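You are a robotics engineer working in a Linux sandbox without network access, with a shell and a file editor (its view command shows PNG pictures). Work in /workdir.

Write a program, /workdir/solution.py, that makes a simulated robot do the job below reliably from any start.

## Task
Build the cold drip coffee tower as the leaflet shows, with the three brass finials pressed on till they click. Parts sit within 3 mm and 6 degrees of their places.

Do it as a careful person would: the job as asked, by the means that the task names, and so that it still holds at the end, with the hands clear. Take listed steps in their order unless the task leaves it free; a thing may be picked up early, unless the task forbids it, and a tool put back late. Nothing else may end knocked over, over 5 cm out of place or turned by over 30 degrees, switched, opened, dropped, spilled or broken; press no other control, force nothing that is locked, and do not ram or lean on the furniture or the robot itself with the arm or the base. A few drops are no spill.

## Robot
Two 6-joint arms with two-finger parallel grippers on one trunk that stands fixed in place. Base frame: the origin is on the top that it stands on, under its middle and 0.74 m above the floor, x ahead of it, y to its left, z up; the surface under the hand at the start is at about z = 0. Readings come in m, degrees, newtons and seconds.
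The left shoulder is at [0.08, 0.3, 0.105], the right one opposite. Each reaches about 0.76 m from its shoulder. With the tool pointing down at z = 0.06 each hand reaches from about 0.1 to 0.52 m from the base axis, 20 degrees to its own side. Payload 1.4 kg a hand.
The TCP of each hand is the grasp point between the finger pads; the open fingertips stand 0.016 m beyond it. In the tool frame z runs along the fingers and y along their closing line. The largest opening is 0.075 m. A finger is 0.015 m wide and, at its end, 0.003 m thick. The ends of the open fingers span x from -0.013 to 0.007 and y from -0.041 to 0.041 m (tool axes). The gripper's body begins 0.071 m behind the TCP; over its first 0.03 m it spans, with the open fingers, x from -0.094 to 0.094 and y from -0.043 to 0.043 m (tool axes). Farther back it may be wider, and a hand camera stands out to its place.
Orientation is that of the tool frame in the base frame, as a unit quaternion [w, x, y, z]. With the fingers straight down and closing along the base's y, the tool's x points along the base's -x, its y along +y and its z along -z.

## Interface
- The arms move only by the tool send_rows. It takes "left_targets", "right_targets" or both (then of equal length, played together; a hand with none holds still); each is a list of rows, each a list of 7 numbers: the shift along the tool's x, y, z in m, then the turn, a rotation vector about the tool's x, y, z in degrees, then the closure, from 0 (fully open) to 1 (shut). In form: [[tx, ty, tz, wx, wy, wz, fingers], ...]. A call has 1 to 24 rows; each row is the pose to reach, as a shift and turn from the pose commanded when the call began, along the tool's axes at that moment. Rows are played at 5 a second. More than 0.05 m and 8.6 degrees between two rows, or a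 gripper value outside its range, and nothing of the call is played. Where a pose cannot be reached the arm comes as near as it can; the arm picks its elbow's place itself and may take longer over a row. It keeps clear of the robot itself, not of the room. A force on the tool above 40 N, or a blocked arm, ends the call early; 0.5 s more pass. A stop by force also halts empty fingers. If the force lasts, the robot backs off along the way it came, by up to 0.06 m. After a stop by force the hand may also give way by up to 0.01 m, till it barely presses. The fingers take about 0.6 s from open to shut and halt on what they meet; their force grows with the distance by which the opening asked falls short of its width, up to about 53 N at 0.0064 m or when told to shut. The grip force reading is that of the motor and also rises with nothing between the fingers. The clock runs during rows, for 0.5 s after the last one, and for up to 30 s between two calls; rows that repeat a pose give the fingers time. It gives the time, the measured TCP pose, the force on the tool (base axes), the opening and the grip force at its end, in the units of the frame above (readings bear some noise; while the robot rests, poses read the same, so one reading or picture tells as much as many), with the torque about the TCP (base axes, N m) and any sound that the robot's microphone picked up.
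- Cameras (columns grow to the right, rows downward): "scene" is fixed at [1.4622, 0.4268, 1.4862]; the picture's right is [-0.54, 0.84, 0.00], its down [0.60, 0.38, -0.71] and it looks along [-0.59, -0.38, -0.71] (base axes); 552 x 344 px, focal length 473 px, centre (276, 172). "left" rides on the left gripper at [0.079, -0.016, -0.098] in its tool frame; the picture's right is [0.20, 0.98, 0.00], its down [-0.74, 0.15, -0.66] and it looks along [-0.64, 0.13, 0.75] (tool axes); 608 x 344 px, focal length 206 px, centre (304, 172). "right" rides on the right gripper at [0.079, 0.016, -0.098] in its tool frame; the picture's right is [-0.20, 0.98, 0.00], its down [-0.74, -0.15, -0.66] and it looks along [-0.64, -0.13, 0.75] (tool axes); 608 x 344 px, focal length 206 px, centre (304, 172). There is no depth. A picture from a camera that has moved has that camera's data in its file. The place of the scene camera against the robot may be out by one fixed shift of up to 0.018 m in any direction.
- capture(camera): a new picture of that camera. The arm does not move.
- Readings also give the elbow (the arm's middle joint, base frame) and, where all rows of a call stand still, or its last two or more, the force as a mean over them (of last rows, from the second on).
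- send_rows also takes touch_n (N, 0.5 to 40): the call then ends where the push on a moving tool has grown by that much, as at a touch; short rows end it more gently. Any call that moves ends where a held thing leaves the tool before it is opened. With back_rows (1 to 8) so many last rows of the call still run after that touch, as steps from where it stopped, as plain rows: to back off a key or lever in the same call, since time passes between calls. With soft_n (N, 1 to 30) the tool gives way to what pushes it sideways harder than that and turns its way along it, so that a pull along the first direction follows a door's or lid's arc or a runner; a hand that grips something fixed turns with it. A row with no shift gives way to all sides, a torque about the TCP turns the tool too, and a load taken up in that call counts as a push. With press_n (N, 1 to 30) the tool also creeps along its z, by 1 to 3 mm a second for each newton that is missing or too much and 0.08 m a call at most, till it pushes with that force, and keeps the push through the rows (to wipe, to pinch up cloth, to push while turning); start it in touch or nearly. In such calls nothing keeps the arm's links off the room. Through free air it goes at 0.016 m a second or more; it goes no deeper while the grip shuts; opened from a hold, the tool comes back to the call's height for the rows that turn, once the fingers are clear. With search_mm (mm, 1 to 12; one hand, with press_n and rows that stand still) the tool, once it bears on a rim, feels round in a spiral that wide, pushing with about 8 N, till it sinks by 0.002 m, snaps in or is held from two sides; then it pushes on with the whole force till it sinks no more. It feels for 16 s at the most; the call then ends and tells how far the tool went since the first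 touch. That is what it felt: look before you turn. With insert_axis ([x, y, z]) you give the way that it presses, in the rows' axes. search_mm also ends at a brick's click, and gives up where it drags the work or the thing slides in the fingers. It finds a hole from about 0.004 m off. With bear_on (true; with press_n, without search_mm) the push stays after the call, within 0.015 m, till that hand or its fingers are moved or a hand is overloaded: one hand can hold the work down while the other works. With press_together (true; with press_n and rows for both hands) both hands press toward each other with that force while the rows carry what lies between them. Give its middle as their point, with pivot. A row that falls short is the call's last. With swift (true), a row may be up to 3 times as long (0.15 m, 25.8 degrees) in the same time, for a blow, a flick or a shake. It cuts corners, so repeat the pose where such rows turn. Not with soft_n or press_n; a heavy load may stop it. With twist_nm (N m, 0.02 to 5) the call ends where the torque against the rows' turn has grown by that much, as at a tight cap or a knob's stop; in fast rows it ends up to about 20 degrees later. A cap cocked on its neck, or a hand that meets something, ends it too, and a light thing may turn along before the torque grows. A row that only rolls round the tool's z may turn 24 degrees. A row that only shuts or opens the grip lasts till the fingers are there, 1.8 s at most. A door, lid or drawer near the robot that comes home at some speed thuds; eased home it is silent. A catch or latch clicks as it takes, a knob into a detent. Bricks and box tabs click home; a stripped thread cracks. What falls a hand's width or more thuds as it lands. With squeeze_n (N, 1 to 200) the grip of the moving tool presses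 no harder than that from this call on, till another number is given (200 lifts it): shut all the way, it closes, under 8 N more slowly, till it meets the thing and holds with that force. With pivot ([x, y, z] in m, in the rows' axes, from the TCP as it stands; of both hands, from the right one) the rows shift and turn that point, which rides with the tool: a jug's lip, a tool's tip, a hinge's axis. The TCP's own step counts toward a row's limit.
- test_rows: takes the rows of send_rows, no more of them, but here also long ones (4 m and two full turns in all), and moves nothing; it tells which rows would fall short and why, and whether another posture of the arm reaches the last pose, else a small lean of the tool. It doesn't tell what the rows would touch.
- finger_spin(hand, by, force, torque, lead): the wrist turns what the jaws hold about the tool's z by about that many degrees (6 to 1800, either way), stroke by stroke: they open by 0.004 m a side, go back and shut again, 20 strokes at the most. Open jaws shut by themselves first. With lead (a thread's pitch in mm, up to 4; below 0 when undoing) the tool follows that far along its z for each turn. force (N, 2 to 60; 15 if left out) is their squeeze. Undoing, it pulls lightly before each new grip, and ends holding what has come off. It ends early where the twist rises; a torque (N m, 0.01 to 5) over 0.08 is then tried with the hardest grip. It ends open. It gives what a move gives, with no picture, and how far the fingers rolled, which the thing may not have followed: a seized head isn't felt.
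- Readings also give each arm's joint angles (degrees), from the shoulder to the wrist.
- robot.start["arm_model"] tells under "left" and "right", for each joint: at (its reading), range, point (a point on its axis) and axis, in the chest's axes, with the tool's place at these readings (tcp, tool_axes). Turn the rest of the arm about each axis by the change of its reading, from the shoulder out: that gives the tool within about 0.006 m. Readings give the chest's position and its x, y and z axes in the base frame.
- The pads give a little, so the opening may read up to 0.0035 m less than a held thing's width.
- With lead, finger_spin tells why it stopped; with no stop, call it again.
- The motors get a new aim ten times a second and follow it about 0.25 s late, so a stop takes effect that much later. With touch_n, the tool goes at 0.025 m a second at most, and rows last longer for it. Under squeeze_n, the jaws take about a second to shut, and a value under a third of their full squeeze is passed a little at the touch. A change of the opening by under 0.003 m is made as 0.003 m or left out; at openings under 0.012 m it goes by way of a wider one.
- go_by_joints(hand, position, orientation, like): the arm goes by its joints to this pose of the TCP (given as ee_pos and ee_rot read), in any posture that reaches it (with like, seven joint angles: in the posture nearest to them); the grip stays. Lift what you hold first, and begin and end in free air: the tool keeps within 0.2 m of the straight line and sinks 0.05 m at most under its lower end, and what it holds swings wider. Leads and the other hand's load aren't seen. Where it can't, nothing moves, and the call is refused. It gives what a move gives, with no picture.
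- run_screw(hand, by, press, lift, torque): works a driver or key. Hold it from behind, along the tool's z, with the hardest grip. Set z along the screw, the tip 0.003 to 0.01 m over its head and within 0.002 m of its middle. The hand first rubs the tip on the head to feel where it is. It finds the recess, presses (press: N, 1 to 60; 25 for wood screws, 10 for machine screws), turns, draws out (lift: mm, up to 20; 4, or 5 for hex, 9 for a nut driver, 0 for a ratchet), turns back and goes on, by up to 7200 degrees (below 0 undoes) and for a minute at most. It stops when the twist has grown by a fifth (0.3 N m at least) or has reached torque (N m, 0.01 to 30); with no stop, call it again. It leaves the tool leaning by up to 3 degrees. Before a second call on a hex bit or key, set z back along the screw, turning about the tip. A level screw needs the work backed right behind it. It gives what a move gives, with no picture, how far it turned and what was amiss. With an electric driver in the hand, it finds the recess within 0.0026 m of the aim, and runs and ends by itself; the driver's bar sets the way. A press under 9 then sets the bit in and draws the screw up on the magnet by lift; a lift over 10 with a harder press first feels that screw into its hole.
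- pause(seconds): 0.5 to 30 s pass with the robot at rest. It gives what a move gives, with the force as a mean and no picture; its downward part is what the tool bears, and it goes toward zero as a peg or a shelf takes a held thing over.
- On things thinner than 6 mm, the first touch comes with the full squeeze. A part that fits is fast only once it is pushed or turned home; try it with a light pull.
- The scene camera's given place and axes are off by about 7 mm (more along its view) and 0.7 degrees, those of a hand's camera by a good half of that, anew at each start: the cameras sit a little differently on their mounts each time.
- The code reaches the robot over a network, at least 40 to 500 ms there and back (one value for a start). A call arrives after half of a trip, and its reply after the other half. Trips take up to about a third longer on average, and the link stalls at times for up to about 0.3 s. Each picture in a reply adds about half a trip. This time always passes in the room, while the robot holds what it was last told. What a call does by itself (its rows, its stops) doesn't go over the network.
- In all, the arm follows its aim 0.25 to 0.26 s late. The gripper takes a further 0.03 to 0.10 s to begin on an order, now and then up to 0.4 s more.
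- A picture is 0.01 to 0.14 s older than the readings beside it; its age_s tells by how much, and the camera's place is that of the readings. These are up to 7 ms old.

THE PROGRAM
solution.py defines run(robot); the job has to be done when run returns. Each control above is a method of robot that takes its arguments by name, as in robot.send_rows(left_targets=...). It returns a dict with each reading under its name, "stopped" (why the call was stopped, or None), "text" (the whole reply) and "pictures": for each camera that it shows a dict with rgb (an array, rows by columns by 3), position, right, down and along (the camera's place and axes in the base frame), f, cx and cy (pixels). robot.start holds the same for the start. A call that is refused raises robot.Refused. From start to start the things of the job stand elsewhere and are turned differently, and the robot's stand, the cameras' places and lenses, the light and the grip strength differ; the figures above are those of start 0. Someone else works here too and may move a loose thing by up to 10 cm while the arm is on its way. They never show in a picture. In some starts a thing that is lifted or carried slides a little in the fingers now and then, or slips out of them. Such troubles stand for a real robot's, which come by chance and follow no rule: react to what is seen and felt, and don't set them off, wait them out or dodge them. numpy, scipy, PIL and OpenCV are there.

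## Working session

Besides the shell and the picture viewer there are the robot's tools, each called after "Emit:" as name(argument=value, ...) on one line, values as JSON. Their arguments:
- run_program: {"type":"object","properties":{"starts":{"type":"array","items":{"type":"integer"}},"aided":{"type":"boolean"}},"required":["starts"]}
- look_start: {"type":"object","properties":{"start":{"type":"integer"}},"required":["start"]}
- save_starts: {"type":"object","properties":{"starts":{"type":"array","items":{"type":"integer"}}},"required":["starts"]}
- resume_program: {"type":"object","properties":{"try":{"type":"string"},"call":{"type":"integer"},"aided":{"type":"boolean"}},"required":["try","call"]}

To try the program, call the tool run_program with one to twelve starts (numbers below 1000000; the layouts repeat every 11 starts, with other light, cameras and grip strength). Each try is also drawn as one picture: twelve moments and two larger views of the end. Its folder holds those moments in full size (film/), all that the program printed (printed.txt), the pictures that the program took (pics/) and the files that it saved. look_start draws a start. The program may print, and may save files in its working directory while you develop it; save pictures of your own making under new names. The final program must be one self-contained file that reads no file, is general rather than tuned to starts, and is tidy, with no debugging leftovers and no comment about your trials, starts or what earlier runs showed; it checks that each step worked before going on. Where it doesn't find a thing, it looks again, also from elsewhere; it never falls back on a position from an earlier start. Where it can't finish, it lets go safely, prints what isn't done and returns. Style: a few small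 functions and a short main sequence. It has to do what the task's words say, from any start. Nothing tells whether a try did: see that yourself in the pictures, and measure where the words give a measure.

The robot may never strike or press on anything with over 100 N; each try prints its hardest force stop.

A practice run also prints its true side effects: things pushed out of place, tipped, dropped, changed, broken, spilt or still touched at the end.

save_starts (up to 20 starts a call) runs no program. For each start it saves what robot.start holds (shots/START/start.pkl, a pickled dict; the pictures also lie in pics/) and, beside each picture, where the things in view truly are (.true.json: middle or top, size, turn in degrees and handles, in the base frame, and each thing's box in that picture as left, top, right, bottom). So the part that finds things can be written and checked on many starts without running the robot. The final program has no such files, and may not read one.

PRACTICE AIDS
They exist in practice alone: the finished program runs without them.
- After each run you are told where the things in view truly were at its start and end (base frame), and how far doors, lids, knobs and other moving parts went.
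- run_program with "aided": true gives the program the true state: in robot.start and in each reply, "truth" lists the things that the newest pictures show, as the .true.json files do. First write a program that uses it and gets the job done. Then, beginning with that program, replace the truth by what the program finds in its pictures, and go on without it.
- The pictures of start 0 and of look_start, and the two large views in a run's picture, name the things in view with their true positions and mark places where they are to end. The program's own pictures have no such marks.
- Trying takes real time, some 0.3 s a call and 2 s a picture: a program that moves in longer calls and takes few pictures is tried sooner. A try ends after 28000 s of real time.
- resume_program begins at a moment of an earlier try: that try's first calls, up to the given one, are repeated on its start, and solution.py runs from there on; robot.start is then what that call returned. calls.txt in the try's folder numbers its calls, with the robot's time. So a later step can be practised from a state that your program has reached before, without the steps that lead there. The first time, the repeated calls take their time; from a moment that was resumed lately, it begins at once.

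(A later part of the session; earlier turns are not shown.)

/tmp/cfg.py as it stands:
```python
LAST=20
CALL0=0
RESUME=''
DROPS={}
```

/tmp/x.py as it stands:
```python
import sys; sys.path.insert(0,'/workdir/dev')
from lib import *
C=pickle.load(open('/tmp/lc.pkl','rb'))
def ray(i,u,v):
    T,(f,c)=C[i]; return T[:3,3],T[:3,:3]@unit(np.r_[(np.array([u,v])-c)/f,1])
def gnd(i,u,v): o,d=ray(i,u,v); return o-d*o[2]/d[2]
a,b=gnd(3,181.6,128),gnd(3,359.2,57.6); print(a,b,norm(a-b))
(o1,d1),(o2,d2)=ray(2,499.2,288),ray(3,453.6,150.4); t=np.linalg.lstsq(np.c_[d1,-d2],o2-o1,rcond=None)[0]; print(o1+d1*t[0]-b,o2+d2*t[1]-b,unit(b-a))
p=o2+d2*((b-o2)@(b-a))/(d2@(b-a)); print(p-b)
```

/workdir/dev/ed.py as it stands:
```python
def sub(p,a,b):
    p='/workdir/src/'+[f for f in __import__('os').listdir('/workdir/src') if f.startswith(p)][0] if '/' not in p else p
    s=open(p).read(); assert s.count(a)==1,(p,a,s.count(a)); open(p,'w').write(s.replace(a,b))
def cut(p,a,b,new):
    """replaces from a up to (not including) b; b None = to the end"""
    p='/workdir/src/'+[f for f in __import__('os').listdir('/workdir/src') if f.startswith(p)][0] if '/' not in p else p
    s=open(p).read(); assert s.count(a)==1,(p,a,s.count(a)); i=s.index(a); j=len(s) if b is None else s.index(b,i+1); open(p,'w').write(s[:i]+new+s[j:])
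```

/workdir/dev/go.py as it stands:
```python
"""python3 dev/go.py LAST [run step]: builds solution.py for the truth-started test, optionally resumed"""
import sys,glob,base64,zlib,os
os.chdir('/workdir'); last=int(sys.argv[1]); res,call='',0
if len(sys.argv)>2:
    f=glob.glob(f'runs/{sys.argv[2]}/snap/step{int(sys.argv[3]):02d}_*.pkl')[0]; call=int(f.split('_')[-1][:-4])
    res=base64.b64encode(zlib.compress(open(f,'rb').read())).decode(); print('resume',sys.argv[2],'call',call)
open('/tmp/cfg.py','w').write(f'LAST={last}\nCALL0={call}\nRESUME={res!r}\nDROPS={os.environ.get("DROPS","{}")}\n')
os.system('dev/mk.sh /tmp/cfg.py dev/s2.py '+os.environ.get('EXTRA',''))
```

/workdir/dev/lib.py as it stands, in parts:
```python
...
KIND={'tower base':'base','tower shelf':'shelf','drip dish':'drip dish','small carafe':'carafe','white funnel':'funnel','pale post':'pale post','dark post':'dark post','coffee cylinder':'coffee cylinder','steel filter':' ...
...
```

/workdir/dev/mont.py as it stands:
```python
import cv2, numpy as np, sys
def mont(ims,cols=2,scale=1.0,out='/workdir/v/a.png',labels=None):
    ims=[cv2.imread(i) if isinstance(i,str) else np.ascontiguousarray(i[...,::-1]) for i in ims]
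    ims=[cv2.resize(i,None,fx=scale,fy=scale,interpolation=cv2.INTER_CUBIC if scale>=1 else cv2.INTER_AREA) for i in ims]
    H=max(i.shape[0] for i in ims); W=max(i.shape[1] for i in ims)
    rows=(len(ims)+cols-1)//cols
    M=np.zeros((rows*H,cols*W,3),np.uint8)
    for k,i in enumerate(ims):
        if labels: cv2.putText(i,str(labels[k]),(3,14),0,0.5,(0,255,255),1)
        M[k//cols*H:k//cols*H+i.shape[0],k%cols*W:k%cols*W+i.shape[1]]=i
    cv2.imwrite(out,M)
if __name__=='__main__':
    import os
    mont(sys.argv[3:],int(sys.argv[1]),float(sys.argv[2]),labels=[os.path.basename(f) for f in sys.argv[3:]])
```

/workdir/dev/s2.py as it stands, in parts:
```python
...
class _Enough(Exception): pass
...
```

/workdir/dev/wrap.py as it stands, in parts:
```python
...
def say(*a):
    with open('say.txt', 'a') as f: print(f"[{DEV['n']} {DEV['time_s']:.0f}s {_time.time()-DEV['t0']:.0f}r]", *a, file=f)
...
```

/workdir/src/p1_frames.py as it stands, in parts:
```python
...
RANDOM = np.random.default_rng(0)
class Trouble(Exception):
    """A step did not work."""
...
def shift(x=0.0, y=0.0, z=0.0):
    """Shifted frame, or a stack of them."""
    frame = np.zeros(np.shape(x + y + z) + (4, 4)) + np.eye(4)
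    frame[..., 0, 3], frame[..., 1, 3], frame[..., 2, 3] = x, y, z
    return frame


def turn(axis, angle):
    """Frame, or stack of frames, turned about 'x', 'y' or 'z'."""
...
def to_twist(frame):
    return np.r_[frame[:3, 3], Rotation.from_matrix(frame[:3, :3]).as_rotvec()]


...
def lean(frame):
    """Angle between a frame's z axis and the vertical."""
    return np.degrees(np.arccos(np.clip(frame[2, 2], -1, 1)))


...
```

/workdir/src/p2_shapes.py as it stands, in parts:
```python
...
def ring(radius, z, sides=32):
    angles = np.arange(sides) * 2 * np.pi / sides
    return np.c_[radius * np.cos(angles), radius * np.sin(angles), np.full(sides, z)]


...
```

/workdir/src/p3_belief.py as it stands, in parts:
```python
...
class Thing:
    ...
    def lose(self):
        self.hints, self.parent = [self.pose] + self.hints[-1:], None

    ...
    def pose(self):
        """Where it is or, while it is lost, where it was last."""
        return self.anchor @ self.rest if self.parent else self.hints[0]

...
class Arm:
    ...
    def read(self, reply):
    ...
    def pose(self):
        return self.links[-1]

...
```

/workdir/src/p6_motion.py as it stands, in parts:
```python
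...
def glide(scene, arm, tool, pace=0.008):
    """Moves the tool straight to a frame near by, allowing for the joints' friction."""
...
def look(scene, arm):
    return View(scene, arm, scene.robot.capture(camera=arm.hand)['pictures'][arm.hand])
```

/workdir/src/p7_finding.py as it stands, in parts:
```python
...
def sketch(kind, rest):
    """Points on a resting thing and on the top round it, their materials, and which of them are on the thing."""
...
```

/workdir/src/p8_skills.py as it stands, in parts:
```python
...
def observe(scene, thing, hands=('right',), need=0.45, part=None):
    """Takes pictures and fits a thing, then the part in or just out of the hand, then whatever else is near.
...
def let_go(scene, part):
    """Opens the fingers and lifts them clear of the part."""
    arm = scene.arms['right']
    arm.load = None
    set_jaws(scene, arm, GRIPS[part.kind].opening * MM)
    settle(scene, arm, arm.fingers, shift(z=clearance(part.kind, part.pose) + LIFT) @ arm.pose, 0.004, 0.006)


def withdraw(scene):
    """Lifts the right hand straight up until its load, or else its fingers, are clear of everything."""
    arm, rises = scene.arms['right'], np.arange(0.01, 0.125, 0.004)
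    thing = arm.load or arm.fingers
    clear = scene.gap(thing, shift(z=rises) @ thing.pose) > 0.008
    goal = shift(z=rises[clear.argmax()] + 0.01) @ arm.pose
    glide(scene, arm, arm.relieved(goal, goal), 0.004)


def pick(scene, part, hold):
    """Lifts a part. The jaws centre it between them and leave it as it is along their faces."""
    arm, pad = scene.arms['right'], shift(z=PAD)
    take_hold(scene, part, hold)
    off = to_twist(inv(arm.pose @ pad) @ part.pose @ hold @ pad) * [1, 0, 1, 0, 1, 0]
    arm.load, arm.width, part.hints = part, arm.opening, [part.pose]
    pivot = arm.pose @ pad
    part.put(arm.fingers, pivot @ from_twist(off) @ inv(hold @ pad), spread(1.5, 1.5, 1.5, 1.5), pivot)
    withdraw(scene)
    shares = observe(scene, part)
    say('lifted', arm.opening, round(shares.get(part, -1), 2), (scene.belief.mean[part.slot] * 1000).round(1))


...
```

```bash
cd /workdir; export OMP_NUM_THREADS=1 OPENBLAS_NUM_THREADS=1; head -30 runs/031_start52/say.txt | cut -c1-330; time python3 dev/sur2.py 031; cat dev/lib.py | head -60
```

```text
[0 0s 2r] find leaf:0.91@0.044,-0.706,0.000 L0 leaf:0.59@-0.209,-0.585,0.000 L0 leaf:0.27@-0.157,-0.742,0.000 L0 leaf:0.09@0.038,-0.547,0.000 L0
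[24 61s 31r] find shel:0.93@0.198,-0.467,0.000 L0 shel:0.92@0.434,-0.452,0.000 L0 base:0.74@0.264,-0.266,0.000 L0 shel:0.52@0.257,-0.272,0.000 L0 base:0.40@0.434,-0.455,0.000 L0 base:0.37@0.210,-0.465,0.000 L0 shel:0.30@0.239,-0.649,0.000 L0 base:0.20@0.224,-0.219,0.000 L0
[24 61s 41r] find rack:0.85@0.279,-0.675,0.000 L0 rack:0.30@0.215,-0.658,0.000 L0
[24 61s 50r] find lid:0.89@0.155,0.081,0.000 L0 lid:0.87@0.159,0.076,0.000 L0 drip:0.82@0.427,-0.214,0.000 L0 funn:0.80@0.110,-0.162,0.000 L0 spre:0.74@0.097,-0.067,0.000 L0 spre:0.72@0.099,-0.074,0.000 L0 lid:0.66@0.109,-0.161,0.000 L0 spre:0.63@0.193,-0.272,0.000 L0
[24 61s 56r] find glob:0.75@0.377,0.145,0.000 L0 glob:0.72@0.367,0.139,0.000 L0 cara:0.72@0.273,-0.114,0.000 L0 coff:0.72@0.433,-0.039,0.000 L0 coff:0.50@0.266,-0.114,0.000 L0 cara:0.47@0.374,0.147,0.000 L0 coff:0.46@0.364,0.137,0.000 L0 glob:0.46@0.435,-0.041,0.000 L0
[24 61s 58r] survey []
[25 88s 62r] STEP drip dish
[26 90s 65r] drag 1.2304749627168015 [ 0.2661 -0.2613  0.    ] [ 0.0332 -0.0122  0.      0.      0.     -0.4189]
[29 98s 67r] pick [0.83 0.83] [-0.1  0.3 25.3 -0.3 -6.2 -0.2]
[31 100s 68r] pick [0.73 0.73] [ 0.5 -0.5  8.7  3.1 -3.  -4.5]
[34 104s 70r] closed 0.0192 [ 0.  -0.6 -0.1 -2.7 -1.  -0. ]
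[37 108s 72r] dragging 0.12 [ -12.8  -19.8   -0.2   19.6  -12.8 -372.3] [-3.2, -1.4, -1.8] 0.0192 [-0.3 -0.6 -0.7 -1.4 -1.9  4.2]
[40 111s 73r] dragging 0.25 [ -10.8  -17.8   -0.7   16.6  -16.9 -311.7] [-2.6, -3.4, -6.0] 0.0192 [-0.  -1.3 -1.5 -3.7 -4.2  3.6]
[41 112s 74r] dragging 0.38 [  -9.1  -13.9   -1.     9.3   -7.5 -252.5] [-3.5, -1.9, -8.2] 0.0192 [ 0.1 -1.2 -2.  -3.9 -4.4  3.4]
[42 114s 74r] dragging 0.5 [  -5.2  -10.1   -0.8    6.9   -2.2 -209. ] [-2.4, -3.6, -6.5] 0.0192 [ 0.2 -1.2 -2.2 -3.8 -4.4  3.3]
[43 115s 75r] dragging 0.62 [  -3.6   -6.9   -2.     3.4   -1.6 -146.4] [-5.7, -0.7, -8.6] 0.0192 [ 0.1 -1.6 -2.3 -3.5 -4.5  2.5]
[43 115s 75r] dragging 0.75 [  -3.6   -6.9   -2.     3.4   -1.6 -146.4] [-5.7, -0.7, -8.6] 0.0192 [ 0.1 -1.6 -2.3 -3.5 -4.5  2.5]
[44 116s 76r] dragging 0.88 [ -2.1  -3.   -2.4   1.7  -1.2 -62.7] [-4.5, -2.5, -9.8] 0.0192 [ 0.2 -1.6 -2.5 -3.4 -4.5  3.2]
[44 116s 76r] dragging 1.0 [ -2.1  -3.   -2.4   1.7  -1.2 -62.7] [-4.5, -2.5, -9.8] 0.0192 [ 0.2 -1.6 -2.5 -3.4 -4.5  3.2]
[48 121s 78r] dragged 0.7824267782426778 [-0.0083 -0.0001  0.      0.      0.      0.0707]
[48 121s 78r] choose drip dish [10.      1.1911  1.1938] [ 0.4282 -0.2106  0.    ] 0
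[52 130s 81r] pick [0.73 0.73] [-0.6 -0.2 26.3 -7.1  4.7 -3.4]
[54 132s 82r] pick [0.85 0.85] [-1.7 -0.3 10.  -6.4  0.8 -1.6]
[56 135s 83r] closed 0.0025 [-0.8 -1.8 -2.3  0.6 -4.2  0.1]
[58 137s 84r] lifted 0.0025 0.85 [  1.   -1.3  -0.3  11.5   6.6 -11.8]
[62 147s 90r] hover [0.68 0.81 0.58 0.78] [ 2.9  2.9 31.1] 1.1 sd [0.4 0.3 0.3] lag [-0.1 -0.4  0.  -0.1 -0.5  0.1]
[65 150s 92r] near [0.62 0.81 0.54 0.81] [0.2 0.3 9.6] 0.2 sd [0.3 0.2 0.2] lag [-0.1  0.1 -0.2  0.2 -0.5 -0.2]
[68 153s 94r] down [0.68 0.64 0.49 0.84] [-2.5  0.8  1.9] 1.3 sd [0.3 0.2 0.3] lag [-0.2  0.1  0.4 -0.4 -0.3  0.2]
[72 158s 97r] after [0.73 0.83 0.53 0.77] [-2.1  0.3  0.9] 2.3 sd [0.3 0.2 0.3] lag [ 0.  -0.5 -0.1  0.  -0.3 -0.1]
[72 158s 97r] STEP carafe
031_start47   28s base 78/36 cara 80/53 coff 75/52 drip 86/17 filt 85/24 funn 83/58 glob 74/51 lid 85/33 shel 94/51 spre 81/37 rack 88  
031_start50   29s base 73/35 cara 74/50 coff 80/51 drip 81/19 filt 87/30 funn 78/48 glob 74/38 lid 0/90 shel 95/17 spre 84/0 rack 87  
031_start52   28s base 73/41 cara 75/50 coff 74/56 drip 85/25 filt 84/28 funn 80/41 glob 70/47 lid 87/67 shel 93/47 spre 77/59 rack 83  
import sys, os, glob, pickle, time
sys.path.insert(0,'/workdir/dev'); os.chdir('/workdir')
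for _f in sorted(glob.glob('/workdir/src/p*.py')): exec(compile(open(_f).read(),_f,'exec'))
np.set_printoptions(precision=4,suppress=True,linewidth=200)
from mont import mont
def overlay(view,things,S=2,crop=None,gamma=0.8,marks=True):
    im=cv2.resize((255*(view.picture['rgb']/255.)**gamma).astype(np.uint8),None,fx=S,fy=S,interpolation=cv2.INTER_CUBIC)
    for t in things:
        if not t.parent: continue
        P,uv,n,m,room=view.contour(t)
        if not len(P): continue
        off,b=view.edges(uv,n,m,room,1.5)
        for p,o,bb in zip(uv,off,b):
            c=(0,255,0) if abs(o)<0.8 and bb>0.35 else (255,0,0)
            cv2.circle(im,tuple((((p+0.5)*S-0.5)*16).astype(int).tolist()),int(16*(0.6 if S<3 else 1)),c,-1,cv2.LINE_AA,4)
    if crop is not None: x0,y0,x1,y1=[int(v*S) for v in crop]; im=im[max(y0,0):y1,max(x0,0):x1]
    return im
KIND={'tower base':'base','tower shelf':'shelf','drip dish':'drip dish','small carafe':'carafe','white funnel':'funnel','pale post':'pale post','dark post':'dark post','coffee cylinder':'coffee cylinder','steel filter':'filter','red spreader':'spreader','water globe':'globe','globe lid':'lid','drip needle':'needle','brass finial':'finial'}
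def truth_pose(t):
    k=KIND.get(t['name'])
    if k is None: return None,None
    c=np.array(t['centre']); T=shift(c[0],c[1],t['foot_top_z'][0])
    if k in('base','shelf'): T=T@turn('z',t['yaw']+90)@shift(x=-0.01675)
    return k,T
def tlist(r):
    T=r['truth']; return T['things'] if isinstance(T,dict) else T
def replay(run):
    """yields (index, merged reply, hand, picture) for captures; calls on_read for moves"""
    L=pickle.load(open(run+'/log.pkl','rb')); return L
exec(open('/workdir/dev/wrap.py').read()); look=_look
class Still:
    def __init__(s,start): s.start=start
def load(run):
    L=pickle.load(open(run+'/log.pkl','rb')); files=[f for f in sorted(glob.glob(run+'/pics/*.png'),key=lambda f:int(os.path.basename(f).split('_')[0])) if not os.path.basename(f).startswith('000')]
    caps=[i for i,l in enumerate(L) if l[0]=='capture']
    assert len(files)>=len(caps),(len(files),len(caps))
    return L,dict(zip(caps,files))
def picture(L,files,i):
    h=L[i][1]['camera']; return dict(L[i][2]['pictures'][h],rgb=cv2.imread(files[i])[...,::-1].copy())
def views(run,scene=None):
    L,files=load(run); sc=scene or Scene(Still(L[0][2]))
    for h,a in sc.arms.items(): View(sc,a,L[0][2]['pictures'][h]).fit(a.fingers)
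    yield sc
    for i,(name,kw,r) in enumerate(L):
        if i and 'right_ee_pos' in r:
            for a in sc.arms.values(): a.read(r)
        if name=='capture': yield View(sc,sc.arms[kw['camera']],picture(L,files,i))
def all_truth(run):
    L=pickle.load(open(run+'/log.pkl','rb')); T={}
    for _,_,r in L:
        if r.get('truth'):
            for t in tlist(r): T.setdefault((t['name'],tuple(t['centre'])),t)
    return list(T.values())
_runs={}
def snap(run,i):
    if run not in _runs: _runs[run]=load(run)
    L,files=_runs[run]; h=L[i][1]['camera']; sc=_restore(pickle.load(open(f'{run}/snap/{i:03d}_{h}.pkl','rb')))
    return View(sc,sc.arms[h],picture(L,files,i))

state_of,restored=_state,_restore
real	0m57.604s
user	1m21.407s
sys	0m0.924s
```

```bash
cd /workdir; cat src/p2*; tail -40 runs/031_start50/say.txt | cut -c1-260
```

```text
# ---------------------------------------------------------------- shapes

class Piece:
    """A convex solid of one material."""

    def __init__(self, material, points):
        hull = ConvexHull(points)
        self.material, self.facets, self.corners = material, hull.equations, points[hull.vertices]
        self.planes = self.facets[np.unique(self.facets.round(6), axis=0, return_index=True)[1]]
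        self.triangles = points[hull.simplices]
        self.middle = (points.min(0) + points.max(0)) / 2
        self.radius = norm(points - self.middle, axis=1).max()
        self.thickness = max((-(self.corners @ self.planes[:, :3].T + self.planes[:, 3]).min(0)).min(), 0.002)
        facet, corner = np.nonzero(hull.neighbors > np.arange(len(self.facets))[:, None])
        self.sides = np.stack([facet, hull.neighbors[facet, corner]])
        self.ends = np.stack([points[hull.simplices[facet, (corner + k) % 3]] for k in (1, 2)])

    def outline(self, eye):
        """Ends of the edges that bound the piece as seen from the eye, and a point inside each."""
        facing = self.facets @ np.r_[eye, 1] > 0
        start, end = self.ends[:, facing[self.sides[0]] != facing[self.sides[1]]]
        return start, end, self.corners.mean(0) + 0 * start

    def entry(self, eye, rays):
        """How far along each unit ray the piece is met; infinity where it is missed."""
        depth = np.full(len(rays), np.inf)
        along = rays @ (self.middle - eye)
        near = (along > -self.radius) & (norm(self.middle - eye) ** 2 - along ** 2 < self.radius ** 2)
        if near.any():
            rate = rays[near] @ self.planes[:, :3].T + 1e-12
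            cut = -(self.planes @ np.r_[eye, 1]) / rate
            enter, leave = np.where(rate < 0, cut, 0).max(1), np.where(rate > 0, cut, np.inf).min(1)
            depth[near] = np.where((0 < enter) & (enter < leave), enter, np.inf)
        return depth

    def scatter(self, count):
        return (RANDOM.dirichlet(np.ones(3), (len(self.triangles), count // len(self.triangles) + 1))
                @ self.triangles).reshape(-1, 3)

    def distance(self, points):
        """Never more than the distance of each point from the piece; below zero inside."""
        return (points @ self.planes[:, :3].T + self.planes[:, 3]).max(-1)


class Rim:
    """The edge of a round hole in a top face, with the material outside it."""

    def __init__(self, material, radius, z, x=0.0, y=0.0, thickness=0.006):
        self.material, self.thickness, self.middle = material, thickness, np.array([x, y, z])
        self.corners = ring(radius, z) + [x, y, 0]

    def outline(self, eye):
        start = self.corners if unit(eye - self.middle)[2] > 0.25 else self.corners[:0]
        return start, np.roll(start, 1, 0), 2 * start - self.middle


class Shape:
    """Convex pieces, the rims of their holes, and dots all over their surface."""

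    def __init__(self, pieces, rims=(), spacing=0.008):
        self.pieces, self.rims = pieces, list(rims)
        self.corners = np.concatenate([piece.corners for piece in pieces])
        self.low, self.high = self.corners.min(0), self.corners.max(0)
        self.middle = (self.low + self.high) / 2
        self.radius = norm(self.corners - self.middle, axis=1).max()
        shares = np.linspace(0, 1, 30)[:, None, None]
        dots = [self.corners] + [(piece.ends[0] + shares * (piece.ends[1] - piece.ends[0])).reshape(-1, 3)
                                 for piece in pieces]
        dots = np.concatenate(dots + [piece.scatter(3000) for piece in pieces])
        self.dots = dots[np.unique((dots - self.low) // spacing, axis=0, return_index=True)[1]]

    def box_distance(self, points):
        return norm(np.maximum(abs(points - self.middle) - (self.high - self.low) / 2, 0), axis=-1)

    def distance(self, points, reach=0.03):
        """Never more than the distance of each point from the shape; rough beyond the reach, below zero inside."""
        distance = self.box_distance(points)
        near = distance < reach
        if near.any():
            exact = np.min([piece.distance(points[near]) for piece in self.pieces], axis=0)
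            distance[near] = np.where(distance[near] > 0, np.maximum(exact, distance[near]), exact)
        return distance


def ring(radius, z, sides=32):
    angles = np.arange(sides) * 2 * np.pi / sides
    return np.c_[radius * np.cos(angles), radius * np.sin(angles), np.full(sides, z)]


def lathe(material, *profile):
    """A turned piece from (radius, height) pairs in millimetres."""
    sides = 32 if max(radius for radius, _ in profile) > 12 else 20
    return Piece(material, np.concatenate([ring(radius, z, sides) for radius, z in profile]) * MM)


def block(material, *boxes):
    """The hull of boxes, each given as ranges of x, y and z in millimetres."""
    return Piece(material, np.array([c for box in boxes for c in itertools.product(*box)], float) * MM)


def plate(corner, middle, *layers):
    """A rounded triangle with a hole in each corner and a wide one in the middle, in layers of material and heights."""
    arcs = [hole @ turn('z', angle) @ shift(x=corner) for hole in HOLES for angle in range(-60, 61, 24)]
    pieces = [Piece(material, np.array([[*arc[:2, 3], z] for arc in arcs for z in heights]))
              for material, *heights in layers]
    top = layers[-1][-1]
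    return Shape(pieces, [Rim('walnut', 0.0058, top, *hole[:2, 3]) for hole in HOLES] + [Rim('walnut', middle, top)])


@functools.lru_cache(maxsize=None)
def jaws(opening):
    """Both fingers in the tool's frame."""
    pieces = []
    for side in (-1, 1):
        tip, neck, shoulder, root = [(x, side * (opening / 2 / MM + np.array(y)), (z,)) for x, y, z in FINGER]
        pieces += [block('hand', tip, neck), block('hand', neck, shoulder, root)]
    return Shape(pieces, spacing=0.007)


def limb(*balls):
    """The hull of balls, each given as x, y, z and radius in millimetres."""
    sphere = unit(np.array([c for c in itertools.product((-1, 0, 1), repeat=3) if any(c)], float))
    return Piece('hand', np.concatenate([np.array(ball[:3]) + ball[3] * sphere for ball in balls]) * MM)


def hinge(half_width, *discs):
    """The hull of level cylinders, each given as x, z and radius in millimetres."""
    return Piece('hand', np.concatenate([ring(radius, y, 12)[:, [0, 2, 1]] + [x, 0, z]
                                         for x, z, radius in discs for y in (-half_width, half_width)]) * MM)


FINGER = [((-4.3, 6.3), (0, 3), 16), ((-22.7, 6.1), (0, 6.3), -6.5), ((-53, 6.3), (4.3, 22.9), -47.5),
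          ((-72.2, 5), (4.5, 24.5), -54.4)]
HOLES = [turn('z', angle) @ shift(x=0.067) for angle in (0, 120, 240)]
SHAPES = {
    'base': plate(0.0277, 0.042, ('rubber', 0, 0.006), ('walnut', 0.006, 0.024)),
    'shelf': plate(0.0215, 0.0205, ('walnut', 0, 0.012)),
    'rack': Shape([block('oak', ((-99, 99), (-73, 73), (0, 22)))]),
    'leaflet': Shape([block('paper', ((-1, 0), (-208, 208), (0,)), ((-145, -144), (-208, 208), (269,))),
                      block('faint', ((-195, -5), (-204, 204), (0,)), ((-148,), (-204, 204), (262,)))], spacing=0.03),
    'drip dish': Shape([lathe('faint', (40.5, 0), (40.5, 15.5)), lathe('steel', (40.5, 15.5), (40.5, 16))]),
    'carafe': Shape([lathe('glass', (31, 0), (35, 4.5), (35, 54.7), (22.7, 77.6)),
                     lathe('glass', (22.7, 77.6), (22.9, 88))]),
    'funnel': Shape([lathe('faint', (15.5, 0), (19, 8.2)), lathe('white', (26, 8.2), (26, 24))]),
    'pale post': Shape([lathe('oak', (5, 0), (5, 14)), lathe('oak', (9, 14), (9, 139)),
                        lathe('brass', (5, 139), (5, 162), (3, 165))]),
    'coffee cylinder': Shape([lathe('glass', (19.5, 0), (19.5, 20)), lathe('glass', (28, 20), (28, 95))]),
    'filter': Shape([lathe('faint', (24.5, 0), (24.5, 4)), lathe('steel', (24.5, 4), (24.5, 4.5)),
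                     lathe('faint', (2, 4.5), (2, 48.5)), lathe('black', (6, 48.5), (6, 62))]),
    'spreader': Shape([lathe('faint', (23, 0), (24.3, 5.6)), lathe('red', (28, 5.6), (28, 19))]),
    'dark post': Shape([lathe('ebony', (9, 0), (9, 115)), lathe('brass', (5, 115), (5, 134), (3, 137))]),
    'finial': Shape([lathe('brass', (9.7, 0), (10.5, 18), (9.4, 22), (5.5, 26), (2, 27.2))]),
    'globe': Shape([lathe('glass', (19.6, 0), (19.6, 16)),
                    lathe('glass', (22, 16), (32.5, 24), (38.9, 34), (41.5, 47.7), (40, 58), (36.1, 70), (24.2, 84.7)),
                    lathe('glass', (24.2, 84.7), (24.3, 98))]),
    'lid': Shape([lathe('black', (20, 0), (21.8, 2), (21.8, 6)), lathe('black', (27, 6), (27, 17))],
                 [Rim('black', 0.004, 0.017)]),
    'needle': Shape([lathe('steel', (0.5, 0), (2.9, 7), (2.9, 104)), lathe('brass', (9.6, 104), (9.6, 119), (5, 122))]),
}
# The right arm's links, each with the number of the frame that it rides on.
LINKS = [
    (1, Shape([hinge(46, (0, 0, 36), (0, 264, 36))], spacing=0.02)),
    (2, Shape([hinge(50, (0, 0, 38), (-72, 0, 22), (-60, 20, 30)), hinge(40, (-60, 20, 32), (-60, 245, 35))],
              spacing=0.015)),
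    (3, Shape([limb((0, 0, 0, 44), (-60, 0, 74, 44)), limb((-60, 0, 74, 40), (0, 0, 74, 40))], spacing=0.02)),
    (6, Shape([block('hand', ((-92, 4), (-62, 62), (-88, -56))), limb((-44, 0, -100, 34), (-44, 0, -170, 34))],
              spacing=0.012)),
    (6, Shape([limb((87, 18, -107, 21)), limb((87, 18, -112, 9), (-15, 0, -125, 12))], spacing=0.01)),
]
POLE = Shape([lathe('hand', (52, 0), (52, 65)), lathe('hand', (24, 65), (24, 900))], spacing=0.1)
STAND = Shape([block('hand', ((22, 102), (-402, -198), (0, 8))), limb((60, -300, 0, 52), (60, -300, 100, 56))],
              spacing=0.1)


[686 1192s 719r] choose needle [80.      1.1826  0.6412] [ 0.1256 -0.6593  0.0037] 2
[690 1202s 722r] pick [ nan 0.69] [ -2.2  -0.5  37.1   2.6  27.8 -11.5]
[692 1204s 723r] pick [ nan 0.73] [-0.5 -0.1 13.7  3.9  0.1  1.2]
[696 1209s 725r] closed 0.0189 [ 0.3  0.5  0.1  3.3  1.1 -2.9]
[697 1212s 727r] STOPPED stopped in row 10 (right hand): the held thing left the tool; the commanded pose is now the measured one
[697 1212s 727r] TROUBLE needle the part has slipped out of the fingers 
[710 1234s 741r] find need:0.83@0.128,-0.659,0.004 L2 need:0.76@0.122,-0.663,0.003 L5* need:0.62@0.108,-0.679,0.022 L20* need:0.48@0.102,-0.609,0.024 L86 need:0.40@0.049,-0.696,-0.001 L89* need:0.38@0.102,-0.608,0.016 L83* need:0.37@0.217,-0.728,0.024 L86 need
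[711 1240s 742r] choose needle [80.      1.1821  0.6413] [ 0.1287 -0.6592  0.0037] 2
[715 1248s 746r] pick [0.7 0.7] [-3.6 -1.6 36.3  0.3 23.4 -2.3]
[717 1250s 747r] pick [0.8 0.8] [ 0.3  3.1 15.1  8.7 -2.2 -1.2]
[723 1257s 749r] closed 0.0186 [ 1.3 -0.8  0.5 -0.2 -5.4 -1.9]
[725 1260s 751r] lifted 0.0186 0.88 [ 1.3  0.1 -0.  -1.2  8.4  1.2]
[726 1267s 758r] TEXT heard: thud, thud
[730 1275s 774r] hover [ nan 0.66 0.   0.46] [ -8.  -19.3  93.5] 12.4 sd [2.5 3.7 2.3] lag [ 0.1 -0.7 -1.2 -5.   0.1 -0. ]
[730 1275s 774r] TROUBLE needle the lid is not where it was 
[732 1285s 784r] TEXT heard: thud
[733 1288s 785r] TEXT heard: thud
[738 1298s 793r] hover [ nan 0.77 0.12 0.77] [ -5.6 -14.7 118.8] 5.5 sd [2.4 2.9 1.3] lag [-0.4 -0.  -0.1 -0.7 -0.4  0.2]
[738 1298s 793r] TROUBLE needle the lid is not where it was 
[746 1320s 808r] hover [ nan 0.64 0.21 0.77] [ -0.4  -0.6 117.9] 2.5 sd [3.2 3.6 1.6] lag [-0.5 -0.4  0.3 -1.2 -0.6 -0.3]
[746 1320s 808r] TROUBLE needle the lid is not where it was 
[754 1344s 824r] hover [ nan 0.68 0.   0.92] [  5.8   2.5 122.3] 1.5 sd [4.1 4.3 2.1] lag [ 0.1  0.1 -0.6  0.4  0.   0.5]
[754 1344s 824r] TROUBLE needle the lid is not where it was 
[762 1366s 839r] hover [ nan 0.68 0.24 0.9 ] [ -6.4  -2.1 114.1] 2.5 sd [4.3 5.  2.3] lag [ 0.  -0.1 -0.1 -0.7 -0.  -0.3]
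[762 1366s 839r] TROUBLE needle the lid is not where it was 
[770 1388s 854r] hover [ nan 0.68 0.19 0.53] [  0.   -3.9 120.5] 0.8 sd [4.7 5.5 2.4] lag [-0.4 -0.   0.3 -1.1 -0.6  0.5]
[770 1388s 854r] TROUBLE needle the lid is not where it was 
[778 1409s 866r] hover [ nan 0.75 0.5  0.8 ] [ -3.1  -2.2 118.5] 3.8 sd [2.3 3.7 1.2] lag [ 0.   0.1 -0.4 -0.1 -0.  -0.2]
[781 1411s 869r] near [ nan 0.73 0.5  0.73] [  0.7  -0.7 109.2] 1.0 sd [1.9 3.  1. ] lag [-0.  -0.1  0.2 -0.5 -0.2 -0.4]
[785 1422s 876r] near2 [ nan 0.73 0.08 0.74] [ -1.7  -0.6 109.9] 0.5 sd [1.3 2.  0.7] lag [-0.  -0.1  0.2 -0.5 -0.1 -0.4]
[790 1426s 881r] near [ nan 0.76 0.04 0.72] [ -1.5  -0.6 107.7] 0.4 sd [1.3 2.1 0.7] lag [-0.2  0.1 -0.4 -0.1 -0.4 -0.2]
[793 1430s 884r] near2 [ nan 0.75 0.02 0.78] [ -1.9  -0.5 108.1] 0.6 sd [1.3 2.1 0.7] lag [-0.2 -0.  -0.1 -0.3 -0.4 -0.2]
[796 1433s 887r] near [ nan 0.75 0.12 0.81] [ -0.4  -0.1 107.6] 0.3 sd [1.3 2.2 0.7] lag [-0.3 -0.4  0.8 -1.4 -0.4  0.2]
[799 1437s 891r] near2 [ nan 0.74 0.06 0.68] [ -0.1  -0.4 107.5] 0.4 sd [1.3 2.1 0.7] lag [-0.3 -0.4  0.8 -1.5 -0.4  0.2]
[802 1441s 894r] down [ nan 0.76 0.11 0.76] [ 0.4 -0.3 90.9] 0.1 sd [1.6 2.2 0.7] lag [-0.4 -0.2  0.3 -1.1 -0.6  0.2]
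[805 1445s 898r] down [0.37 0.7  0.1  0.81] [-0.2  0.7 60.8] 0.3 sd [1.6 2.2 0.6] lag [-0.1  0.1 -0.3 -0.1 -0.1 -0.3]
[808 1449s 903r] down [0.18 0.73 0.1  0.6 ] [-0.2 -0.7 32.4] 0.2 sd [1.6 2.2 0.7] lag [-0.  -0.1 -0.1 -0.4 -0.1 -0.3]
[811 1454s 908r] down [0.19 0.78 0.16 0.39] [ 0.7 -3.5 -1.3] 0.4 sd [1.4 2.1 0.7] lag [-0.3 -0.3  0.2 -0.9 -0.3  0. ]
[815 1460s 913r] after [0.24 0.1  0.08 0.1 ] [0. 0. 0.] 0.0 sd [3.1 3.  2. ] lag [-0.2  0.1 -0.1  0.  -0.3  0. ]
[815 1460s 913r] TROUBLE needle the needle is not in its place 
```

```bash
cd /workdir; export OMP_NUM_THREADS=1 OPENBLAS_NUM_THREADS=1; grep -n -i "filt" runs/031_start52/say.txt | cut -c1-330 | head -20
cat > dev/sur3.py <<'EOF'
"""survey replays with several seeds; prints the filter's (or KIND's) trials"""
exec(open('/workdir/dev/sur2.py').read().split("if __name__")[0])
_one=one; KINDS=os.environ.get('KIND','filter').split(',')
_w0=_weigh
def job(a):
    global RANDOM,_weigh
    run,seed=a; RANDOM=np.random.default_rng(seed); sketch.cache_clear(); log=[]
    def w(scene,views,thing,pose,*a):
        s=_w0(scene,views,thing,pose,*a)
        if thing.kind in KINDS: log.append(f'{s:.2f}@{thing.pose[0,3]:.3f},{thing.pose[1,3]:.3f}')
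        return s
    _weigh=w
    r=_one(run); return r[-60:]+' | '+' '.join(log)
if __name__=='__main__':
    import multiprocessing as mp
    with mp.Pool(2,maxtasksperchild=1) as p:
        for r in p.imap(job,[('runs/'+sys.argv[1],s) for s in range(int(sys.argv[2]))]): print(r,flush=True)
EOF
time python3 dev/sur3.py 031_start52 10
```

```text
124:[328 600s 345r] STEP filter
125:[329 606s 347r] choose filter [36.      0.7354  1.0968] [ 0.0294 -0.6287  0.    ] 0
127:[333 618s 351r] TROUBLE filter the filter is not where it was 
128:[343 635s 361r] find filt:0.45@0.020,-0.459,0.024 L93* filt:0.44@0.055,-0.665,0.013 L81* filt:0.41@0.067,-0.538,0.025 L108 filt:0.41@0.025,-0.630,0.000 L0 filt:0.39@0.032,-0.455,0.025 L108 filt:0.35@0.027,-0.628,-0.001 L5* filt:0.33@0.064,-0.541,0.019 L104* filt:0.30@0.046,-0.536,0.002 L5*
129:[369 697s 410r] find filt:0.55@0.027,-0.627,0.000 L0 filt:0.50@0.051,-0.647,0.004 L74* filt:0.38@0.487,-0.376,0.043 L125* filt:0.35@0.067,-0.649,0.025 L108 filt:0.34@0.185,-0.576,0.047 L108 filt:0.34@0.027,-0.624,0.004 L2* filt:0.32@0.036,-0.592,0.028 L110* filt:0.30@0.041,-0.590,0.025 L108
130:[369 697s 410r] TROUBLE filter the filter is not to be found 
131:[380 749s 428r] find filt:0.52@0.025,-0.626,0.000 L0 filt:0.41@0.059,-0.541,0.012 L93* filt:0.38@0.066,-0.542,0.025 L108 filt:0.33@0.233,-0.562,0.047 L108 filt:0.33@0.036,-0.618,0.000 L0 filt:0.31@0.036,-0.837,0.015 L90* filt:0.27@0.221,-0.566,0.031 L82* filt:0.24@0.057,-0.670,0.025 L108
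132:[411 843s 484r] find filt:0.82@0.318,0.008,0.000 L0 filt:0.74@0.318,0.008,0.002 L0* filt:0.47@0.052,-0.655,0.008 L87* filt:0.42@0.334,-0.247,0.185 L108 filt:0.41@0.025,-0.626,0.000 L0 filt:0.34@0.288,-0.200,0.018 L5* filt:0.33@0.335,-0.247,0.185 L109* filt:0.32@0.058,-0.662,0.025 L108
133:[412 876s 490r] choose filter [40.      1.1894  1.1995] [0.3173 0.008  0.    ] 0
8 lid 89/66 shel 93/48 spre 74/17 rack 84 SECOND ['filter']  | 0.34@0.044,-0.534 0.08@0.042,-0.602 0.05@0.042,-0.573 0.15@0.048,-0.475 0.07@0.042,-0.602 0.05@0.042,-0.573 0.32@0.043,-0.533 0.32@0.028,-0.629
8 lid 87/66 shel 93/49 spre 75/43 rack 85 SECOND ['filter']  | 0.13@0.048,-0.481 0.30@0.029,-0.637 0.05@0.042,-0.573 0.31@0.160,0.076 0.06@0.042,-0.602 0.04@0.042,-0.573 0.18@0.048,-0.527 0.12@0.048,-0.475
7 lid 87/66 shel 93/49 spre 76/63 rack 85 SECOND ['filter']  | 0.05@0.042,-0.602 0.34@0.044,-0.534 0.36@0.160,0.073 0.07@0.042,-0.573 0.09@0.042,-0.602 0.22@0.048,-0.544 0.06@0.054,-0.481 0.04@0.042,-0.573
8 lid 89/66 shel 93/49 spre 74/63 rack 84 SECOND ['filter']  | 0.05@0.042,-0.573 0.32@0.160,0.076 0.08@0.042,-0.602 0.33@0.028,-0.630 0.07@0.042,-0.573 0.21@0.048,-0.521 0.32@0.028,-0.629 0.03@0.042,-0.602
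6 lid 89/67 shel 93/49 spre 76/56 rack 85 SECOND ['filter']  | 0.08@0.042,-0.602 0.15@0.042,-0.573 0.34@0.043,-0.534 0.33@0.029,-0.637 0.09@0.042,-0.602 0.34@0.043,-0.534 0.04@0.042,-0.573 0.30@0.029,-0.636
n 81/41 glob 70/46 lid 89/66 shel 93/47 spre 76/35 rack 84   | 0.29@0.160,0.076 0.84@0.318,0.008 0.08@0.048,-0.573 0.08@0.036,-0.723 0.82@0.317,0.008
3 lid 87/66 shel 94/46 spre 75/63 rack 85 SECOND ['filter']  | 0.08@0.042,-0.602 0.28@0.048,-0.533 0.11@0.042,-0.573 0.31@0.028,-0.640 0.08@0.042,-0.602 0.04@0.042,-0.573 0.11@0.054,-0.487 0.24@0.048,-0.544
9 lid 89/67 shel 93/49 spre 80/48 rack 84 SECOND ['filter']  | 0.13@0.048,-0.481 0.35@0.160,0.076 0.33@0.028,-0.630 0.04@0.042,-0.573 0.33@0.029,-0.635 0.04@0.042,-0.573 0.12@0.048,-0.481 0.18@0.071,0.199
n 78/40 glob 68/44 lid 89/64 shel 93/48 spre 78/19 rack 83   | 0.29@0.160,0.076 0.14@0.054,-0.493 0.86@0.318,0.008 0.04@0.042,-0.602 0.84@0.318,0.008
8 lid 87/66 shel 92/49 spre 77/63 rack 84 SECOND ['filter']  | 0.04@0.042,-0.602 0.32@0.160,0.076 0.25@0.048,-0.533 0.34@0.030,-0.637 0.05@0.042,-0.602 0.08@0.054,-0.481 0.34@0.044,-0.538 0.07@0.042,-0.573
real	2m28.885s
user	4m38.026s
sys	0m4.372s
```

```bash
cd /workdir; cat dev/lifts.py; grep -h "choose needle" runs/0[23]*/say.txt | cut -c1-120 | awk '{print $NF}' | sort -n | uniq -c; cat dev/s2.py dev/mk.sh; cat dev/wrap.py
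```

```text
exec(open('/workdir/dev/lib.py').read())
import re
D=collections.defaultdict(list)
for pat in sys.argv[1:]:
  for run in sorted(glob.glob(f'runs/{pat}*')):
    if not os.path.exists(run+'/log.pkl'): continue
    L=pickle.load(open(run+'/log.pkl','rb')); kind=ln=None
    for l in open(run+'/say.txt'):
        m=re.match(r'\[\d+ \d+s \d+r\] choose (.*?) \[.*\] (\d+)$',l)
        if m: kind,ln=m.group(1),int(m.group(2))
        m=re.match(r'\[(\d+) \d+s \d+r\] lifted',l)
        if m:
            c=int(m.group(1)); a,b=L[c-2][2],L[c-1][2]
            if 'right_ee_pos' not in a or L[c-1][0]!='send_rows': continue
            q=a['right_ee_rot']; R=Rotation.from_quat([*q[1:],q[0]]); want=R.apply(L[c-1][1]['right_targets'][-1][:3]); got=np.array(b['right_ee_pos'])-a['right_ee_pos']
            D[kind].append(((want[2]-got[2])*1000,want[2]*1000,norm((got-want)[:2])*1000,b['right_ft_force'][2],run[5:],c,ln))
for k,v in D.items():
    v.sort(); print(k,len(v),'rise',np.median([x[1] for x in v]).round(0),'lag min/med',round(v[0][0],1),np.median([x[0] for x in v]).round(1),'top',[(round(x[0],1),x[4],x[5]) for x in v[-3:]])
for x in D['needle']: print(np.round(x[:4],1),x[4:])
      2 0
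      1 0.0032]
      1 0.0035]
      5 1
     21 2
      1 86
_run,_send=run,send
class _Enough(Exception): pass
def dev_step(scene,i,step):
    snapshot(scene,f"step{i:02d}_{DEV['n']}"); DEV['step']=step.name
    if i>=LAST: raise _Enough()
    say('STEP',step.name)
def send(scene,arm,commands):
    rows=DROPS.get(DEV.get('step'))
    if rows and arm.load and len(commands)>=12:
        del DROPS[DEV['step']]; say('FORCED DROP'); part=arm.load
        _send(scene,arm,commands[:rows]); part.lose(); arm.load=None
        set_jaws(scene,arm,arm.opening+0.008); set_jaws(scene,arm,0); raise Trouble('forced drop')
    return _send(scene,arm,commands)
def run(robot):
    global DROPS
    if isinstance(DROPS,list): DROPS=dict(DROPS[int(robot.start['pictures']['left']['rgb'].sum())%len(DROPS)]); print('drops',list(DROPS))
    robot=_Proxy(robot)
    try:
        if RESUME:
            import base64,zlib; scene=_restore(_pickle.loads(zlib.decompress(base64.b64decode(RESUME))),robot); DEV['n']=CALL0
            print('undone',assemble(scene))
            for arm in scene.arms.values(): park(scene,arm)
        else: _run(robot)
    except _Enough: print('enough')
    except Exception as e: say(_tb.format_exc()); print('CRASH',repr(e)[:200])
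    finally: robot.capture(camera='scene'); finish()
#!/bin/bash
cd /workdir; cat src/p*.py dev/wrap.py "$@" > solution.py; python3 -m py_compile solution.py


# ======== development wrapper
import pickle as _pickle, time as _time, os as _os, traceback as _tb, sys as _sys
np.set_printoptions(precision=4, suppress=True, linewidth=200)
DEV = {'n': 0, 'log': [], 'scene': None, 'truth': None, 't0': _time.time(), 'snap': True, 'time_s': 0, 'fits': []}
class _Proxy:
    def __init__(s, robot):
        s.robot, s.start, s.Refused = robot, robot.start, robot.Refused
        DEV['truth'] = robot.start.get('truth'); DEV['log'].append(('start', {}, robot.start))
    def __getattr__(s, name):
        def call(**kw):
            r = getattr(s.robot, name)(**kw); DEV['n'] += 1
            DEV['time_s'] = r.get('time_s', DEV['time_s'])
            if r.get('truth'): DEV['truth'] = r['truth']
            q = dict(r); q['pictures'] = {c: {k: v for k, v in p.items() if k != 'rgb'} for c, p in (r.get('pictures') or {}).items()}
            DEV['log'].append((name, kw, q))
            if r.get('stopped'): say('STOPPED', r['stopped'])
            for line in r.get('text', '').split('\n'):
                if 'heard' in line or 'short' in line: say('TEXT', line)
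            return r
        return call
def say(*a):
    with open('say.txt', 'a') as f: print(f"[{DEV['n']} {DEV['time_s']:.0f}s {_time.time()-DEV['t0']:.0f}r]", *a, file=f)
def _state(scene):
    own = [t for a in scene.arms.values() for t in (a.camera, a.fingers)]
    objs = [scene.belief] + list(scene.arms.values()) + own + scene.things + [scene.mast.camera, scene.mast]
    ref = lambda v: ('@', objs.index(v)) if isinstance(v, (Thing, Arm, Belief, Mast)) else v
    dump = lambda o: {k: ref(v) for k, v in o.__dict__.items() if k not in ('shape', 'cached', 'robot', 'reply', 'arms', 'things')}
    return [dump(o) for o in objs + [scene]]
def _restore(state, robot=None):
    scene = Scene.__new__(Scene)
    objs = [Belief.__new__(Belief)] + [Arm.__new__(Arm) for _ in range(2)] + [Thing.__new__(Thing) for _ in range(len(state) - 4)]
    mast = 'mast' in state[-1]
    if mast: objs[-1] = Mast.__new__(Mast)
    for o, d in zip(objs + [scene], state):
        o.__dict__.update({k: objs[v[1]] if isinstance(v, tuple) and len(v) == 2 and isinstance(v[0], str) and v[0] == '@' else v for k, v in d.items()})
    if mast: objs = objs[:-2]
    for t in objs[3:]: t.shape = SHAPES.get(t.kind); t.__dict__.setdefault('hints', [])
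    scene.__dict__.setdefault('site', None)
    for a in objs[1:3]: a.cached = (None, None); a.fingers.shape = jaws(round(a.opening, 4)); a.reply = {a.hand + '_joint angles': np.insert(a.joints, 2, 0), a.hand + '_opening': a.opening}
    scene.robot, scene.arms, scene.things = robot, {a.hand: a for a in objs[1:3]}, objs[7:]
    scene.belief.cov = scene.belief.cov.astype(float); scene.__dict__.setdefault('clicks', 0); scene.__dict__.setdefault('knocks', 0)
    scene.__dict__.setdefault('ground', [t.pose[:2, 3] for t in scene.things if t.known and t.root is t and t.kind != 'leaflet'])
    return scene
def snapshot(scene, name):
    _os.makedirs('snap', exist_ok=True); _pickle.dump(_state(scene), open(f'snap/{name}.pkl', 'wb'))
_look = look
def look(scene, arm):
    view = _look(scene, arm); DEV['scene'] = scene
    if DEV['snap']: snapshot(scene, f"{DEV['n']:03d}_{arm.hand}")
    return view
def truths():
    T = DEV['truth'] or []; return T['things'] if isinstance(T, dict) else T
def finish():
    _pickle.dump(DEV['log'], open('log.pkl', 'wb')); print('cpu', round(_time.process_time()), 'real', round(_time.time() - DEV['t0']))
```

```bash
cd /workdir; rm -rf /tmp/src_bak9; cp -r src /tmp/src_bak9; cat > /tmp/e.py <<'EOF'
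exec(open('/workdir/dev/ed.py').read())
sub('p8','''def pick(scene, part, hold):
''','''def draw_out(scene, part):
    """Rights a part in the rack and lifts it out. While it binds and the hand hangs back, rocks it about its foot."""
    arm, foot = scene.arms['right'], part.pose[:3, 3]
    upright = turn('z', np.degrees(np.arctan2(part.pose[1, 0], part.pose[0, 0])))
    settle(scene, arm, part, shift(*foot) @ upright, 0.001)
    glide(scene, arm, shift(z=0.035) @ arm.pose, 0.004)
    for x, y in ring(3.5, 0, 6)[:, :2]:
        say('rise', round(1000 * (part.pose[2, 3] - foot[2]), 1), round(lean(part.pose), 1), arm.reply['right_ft_force'])
        if part.pose[2, 3] > foot[2] + 0.02:
            return
        glide(scene, arm, shift(*foot[:2], part.pose[2, 3]) @ turn('x', x) @ turn('y', y) @ upright @ inv(part.pose) @ arm.pose, 0.003)
    settle(scene, arm, part, shift(*foot) @ upright, 0.002)
    let_go(scene, part)
    part.lose()
    raise Trouble(f'the {part.kind} does not come out of the rack')


def pick(scene, part, hold):
''')
sub('p8','''    withdraw(scene)
    shares = observe(scene, part)
    say('lifted\'''','''    if part.kind == 'needle' and lean(part.pose) < 15:
        draw_out(scene, part)
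    withdraw(scene)
    shares = observe(scene, part)
    say('lifted\'''')
EOF
python3 /tmp/e.py
cat > /tmp/x1.py <<'EOF'

_draw_out=draw_out; _settle=settle
def draw_out(scene, part):
    global settle
    def settle(scene, arm, thing, goal, *a):
        global settle
        settle=_settle
        foot=shift(*goal[:3,3])
        say('induce', to_twist(inv(foot)@part.pose).round(3))
        return _settle(scene, arm, thing, foot@turn(AX,ANG)@inv(foot)@goal, *a)
    _draw_out(scene, part); observe(scene,part); look(scene,scene.arms['right']); raise _Enough()
EOF
(echo "AX,ANG='x',5"; cat /tmp/x1.py) > /tmp/x.py; EXTRA=/tmp/x.py python3 dev/go.py 20 031_start50 19
```

```text
resume 031_start50 call 685
```

Emit:
resume_program(try="031_start50", call=685, aided=true)

```text
start 50: the program ran to its end; ended at 1214 s after 16 calls; force stops 0; side effects: tower needle is still touched; picture: runs/032_start50/film.png
truly, at the start (base frame, m): tower base middle [0.305, -0.274, 0.012], turned 92.0 degrees; drip dish middle [0.394, -0.122, 0.008], turned 94.0 degrees; small carafe middle [0.291, -0.117, 0.044], turned 73.0 degrees; white funnel middle [0.199, -0.107, 0.012], turned 81.0 degrees; pale post middle [0.268, -0.6, 0.091], turned 92.0 degrees; dark post middle [0.27, -0.65, 0.091], turned 92.0 degrees; pale post middle [0.218, -0.602, 0.091], turned 92.0 degrees; dark post middle [0.22, -0.652, 0.091], turned 92.0 degrees; pale post middle [0.168, -0.604, 0.091], turned 92.0 degrees; dark post middle [0.17, -0.654, 0.091], turned 92.0 degrees; tower shelf middle [0.396, -0.493, 0.006], turned 93.0 degrees; tower shelf middle [0.184, -0.465, 0.006], turned 90.0 degrees; coffee cylinder middle [0.416, -0.024, 0.048], turned 101.0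 degrees; steel filter middle [0.333, 0.008, 0.031], turned 97.0 degrees; red spreader middle [0.155, 0.013, 0.01], turned 110.0 degrees; water globe middle [0.395, 0.108, 0.049], turned 114.0 degrees
truly, at the end (base frame, m): tower base middle [0.305, -0.274, 0.012], turned 92.0 degrees; drip dish middle [0.323, -0.274, 0.027], turned 66.0 degrees; small carafe middle [0.321, -0.272, 0.066], turned 32.0 degrees; pale post middle [0.358, -0.331, 0.093], turned 93.0 degrees; dark post middle [0.254, -0.276, 0.23], turned 154.0 degrees; pale post middle [0.254, -0.276, 0.093], turned 152.0 degrees; dark post middle [0.353, -0.213, 0.23], turned 154.0 degrees; pale post middle [0.353, -0.213, 0.093], turned 137.0 degrees; dark post middle [0.358, -0.33, 0.23], turned 123.0 degrees; tower shelf middle [0.305, -0.274, 0.282], turned 92.0 degrees; tower shelf middle [0.331, -0.287, 0.155], turned -148.0 degrees; coffee cylinder middle [0.322, -0.273, 0.189], turned 58.0 degrees; steel filter middle [0.322, -0.272, 0.196], turned 54.0 degrees; red spreader middle [0.322, -0.273, 0.239], turned -55.0 degrees; water globe middle [0.323, -0.274, 0.321], turned 63.0 degrees; globe lid middle [0.322, -0.274, 0.372], turned 30.0 degrees
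enough
cpu 2 real 560
```

```bash
cd /workdir; cut -c1-200 runs/032_start50/say.txt; ls runs/032_start50/pics | tail -5; ls runs/032_start50/film; cat dev/pv.py
```

```text
[685 0s 546r] STEP needle
[686 1192s 548r] choose needle [80.      1.1826  0.6412] [ 0.1256 -0.6593  0.0037] 2
[690 1201s 552r] pick [ nan 0.81] [ -3.2  -3.   35.9  -6.1  28.6 -16.3]
[692 1202s 553r] pick [ nan 0.81] [-0.2  0.2 13.8  3.4  2.8 -4.4]
[695 1207s 554r] closed 0.0189 [-0.6 -1.1 -0.3 -1.4 -0.5 -2.4]
[695 1207s 554r] induce [ 0.     0.     0.    -0.032  0.034 -2.829]
[697 1210s 557r] rise 11.9 9.7 [-0.1, 0.2, -3.9]
[698 1212s 558r] rise 30.7 0.1 [-0.5, -1.1, 0.6]
755_right.png
756_right.json
756_right.png
757_scene.json
757_scene.png
00_0s.png
01_45s.png
02_114s.png
03_159s.png
04_226s.png
05_316s.png
06_444s.png
07_610s.png
08_842s.png
09_985s.png
10_1151s.png
11_1214s.png
"""python3 dev/pv.py run first last [cols]: montage of the program's pictures between two calls"""
import sys,glob,os,cv2
sys.path.insert(0,'/workdir/dev'); os.chdir('/workdir')
from mont import mont
run,a,b=sys.argv[1],int(sys.argv[2]),int(sys.argv[3]); ims=[]
for f in sorted(glob.glob(f'runs/{run}/pics/*.png'),key=lambda f:int(os.path.basename(f).split('_')[0])):
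    n=int(os.path.basename(f).split('_')[0])
    if a<=n<=b:
        im=cv2.imread(f)[...,::-1].copy(); cv2.putText(im,os.path.basename(f)[:-4],(4,22),0,0.8,(255,255,0),2); ims.append(cv2.resize(im,None,fx=0.66,fy=0.66,interpolation=cv2.INTER_AREA))
mont(ims,int(sys.argv[4]) if len(sys.argv)>4 else 4,1)
```

```bash
cd /workdir; (echo "AX,ANG='x',-6"; cat /tmp/x1.py) > /tmp/x.py; EXTRA=/tmp/x.py python3 dev/go.py 20 031_start50 19
```

```text
resume 031_start50 call 685
```

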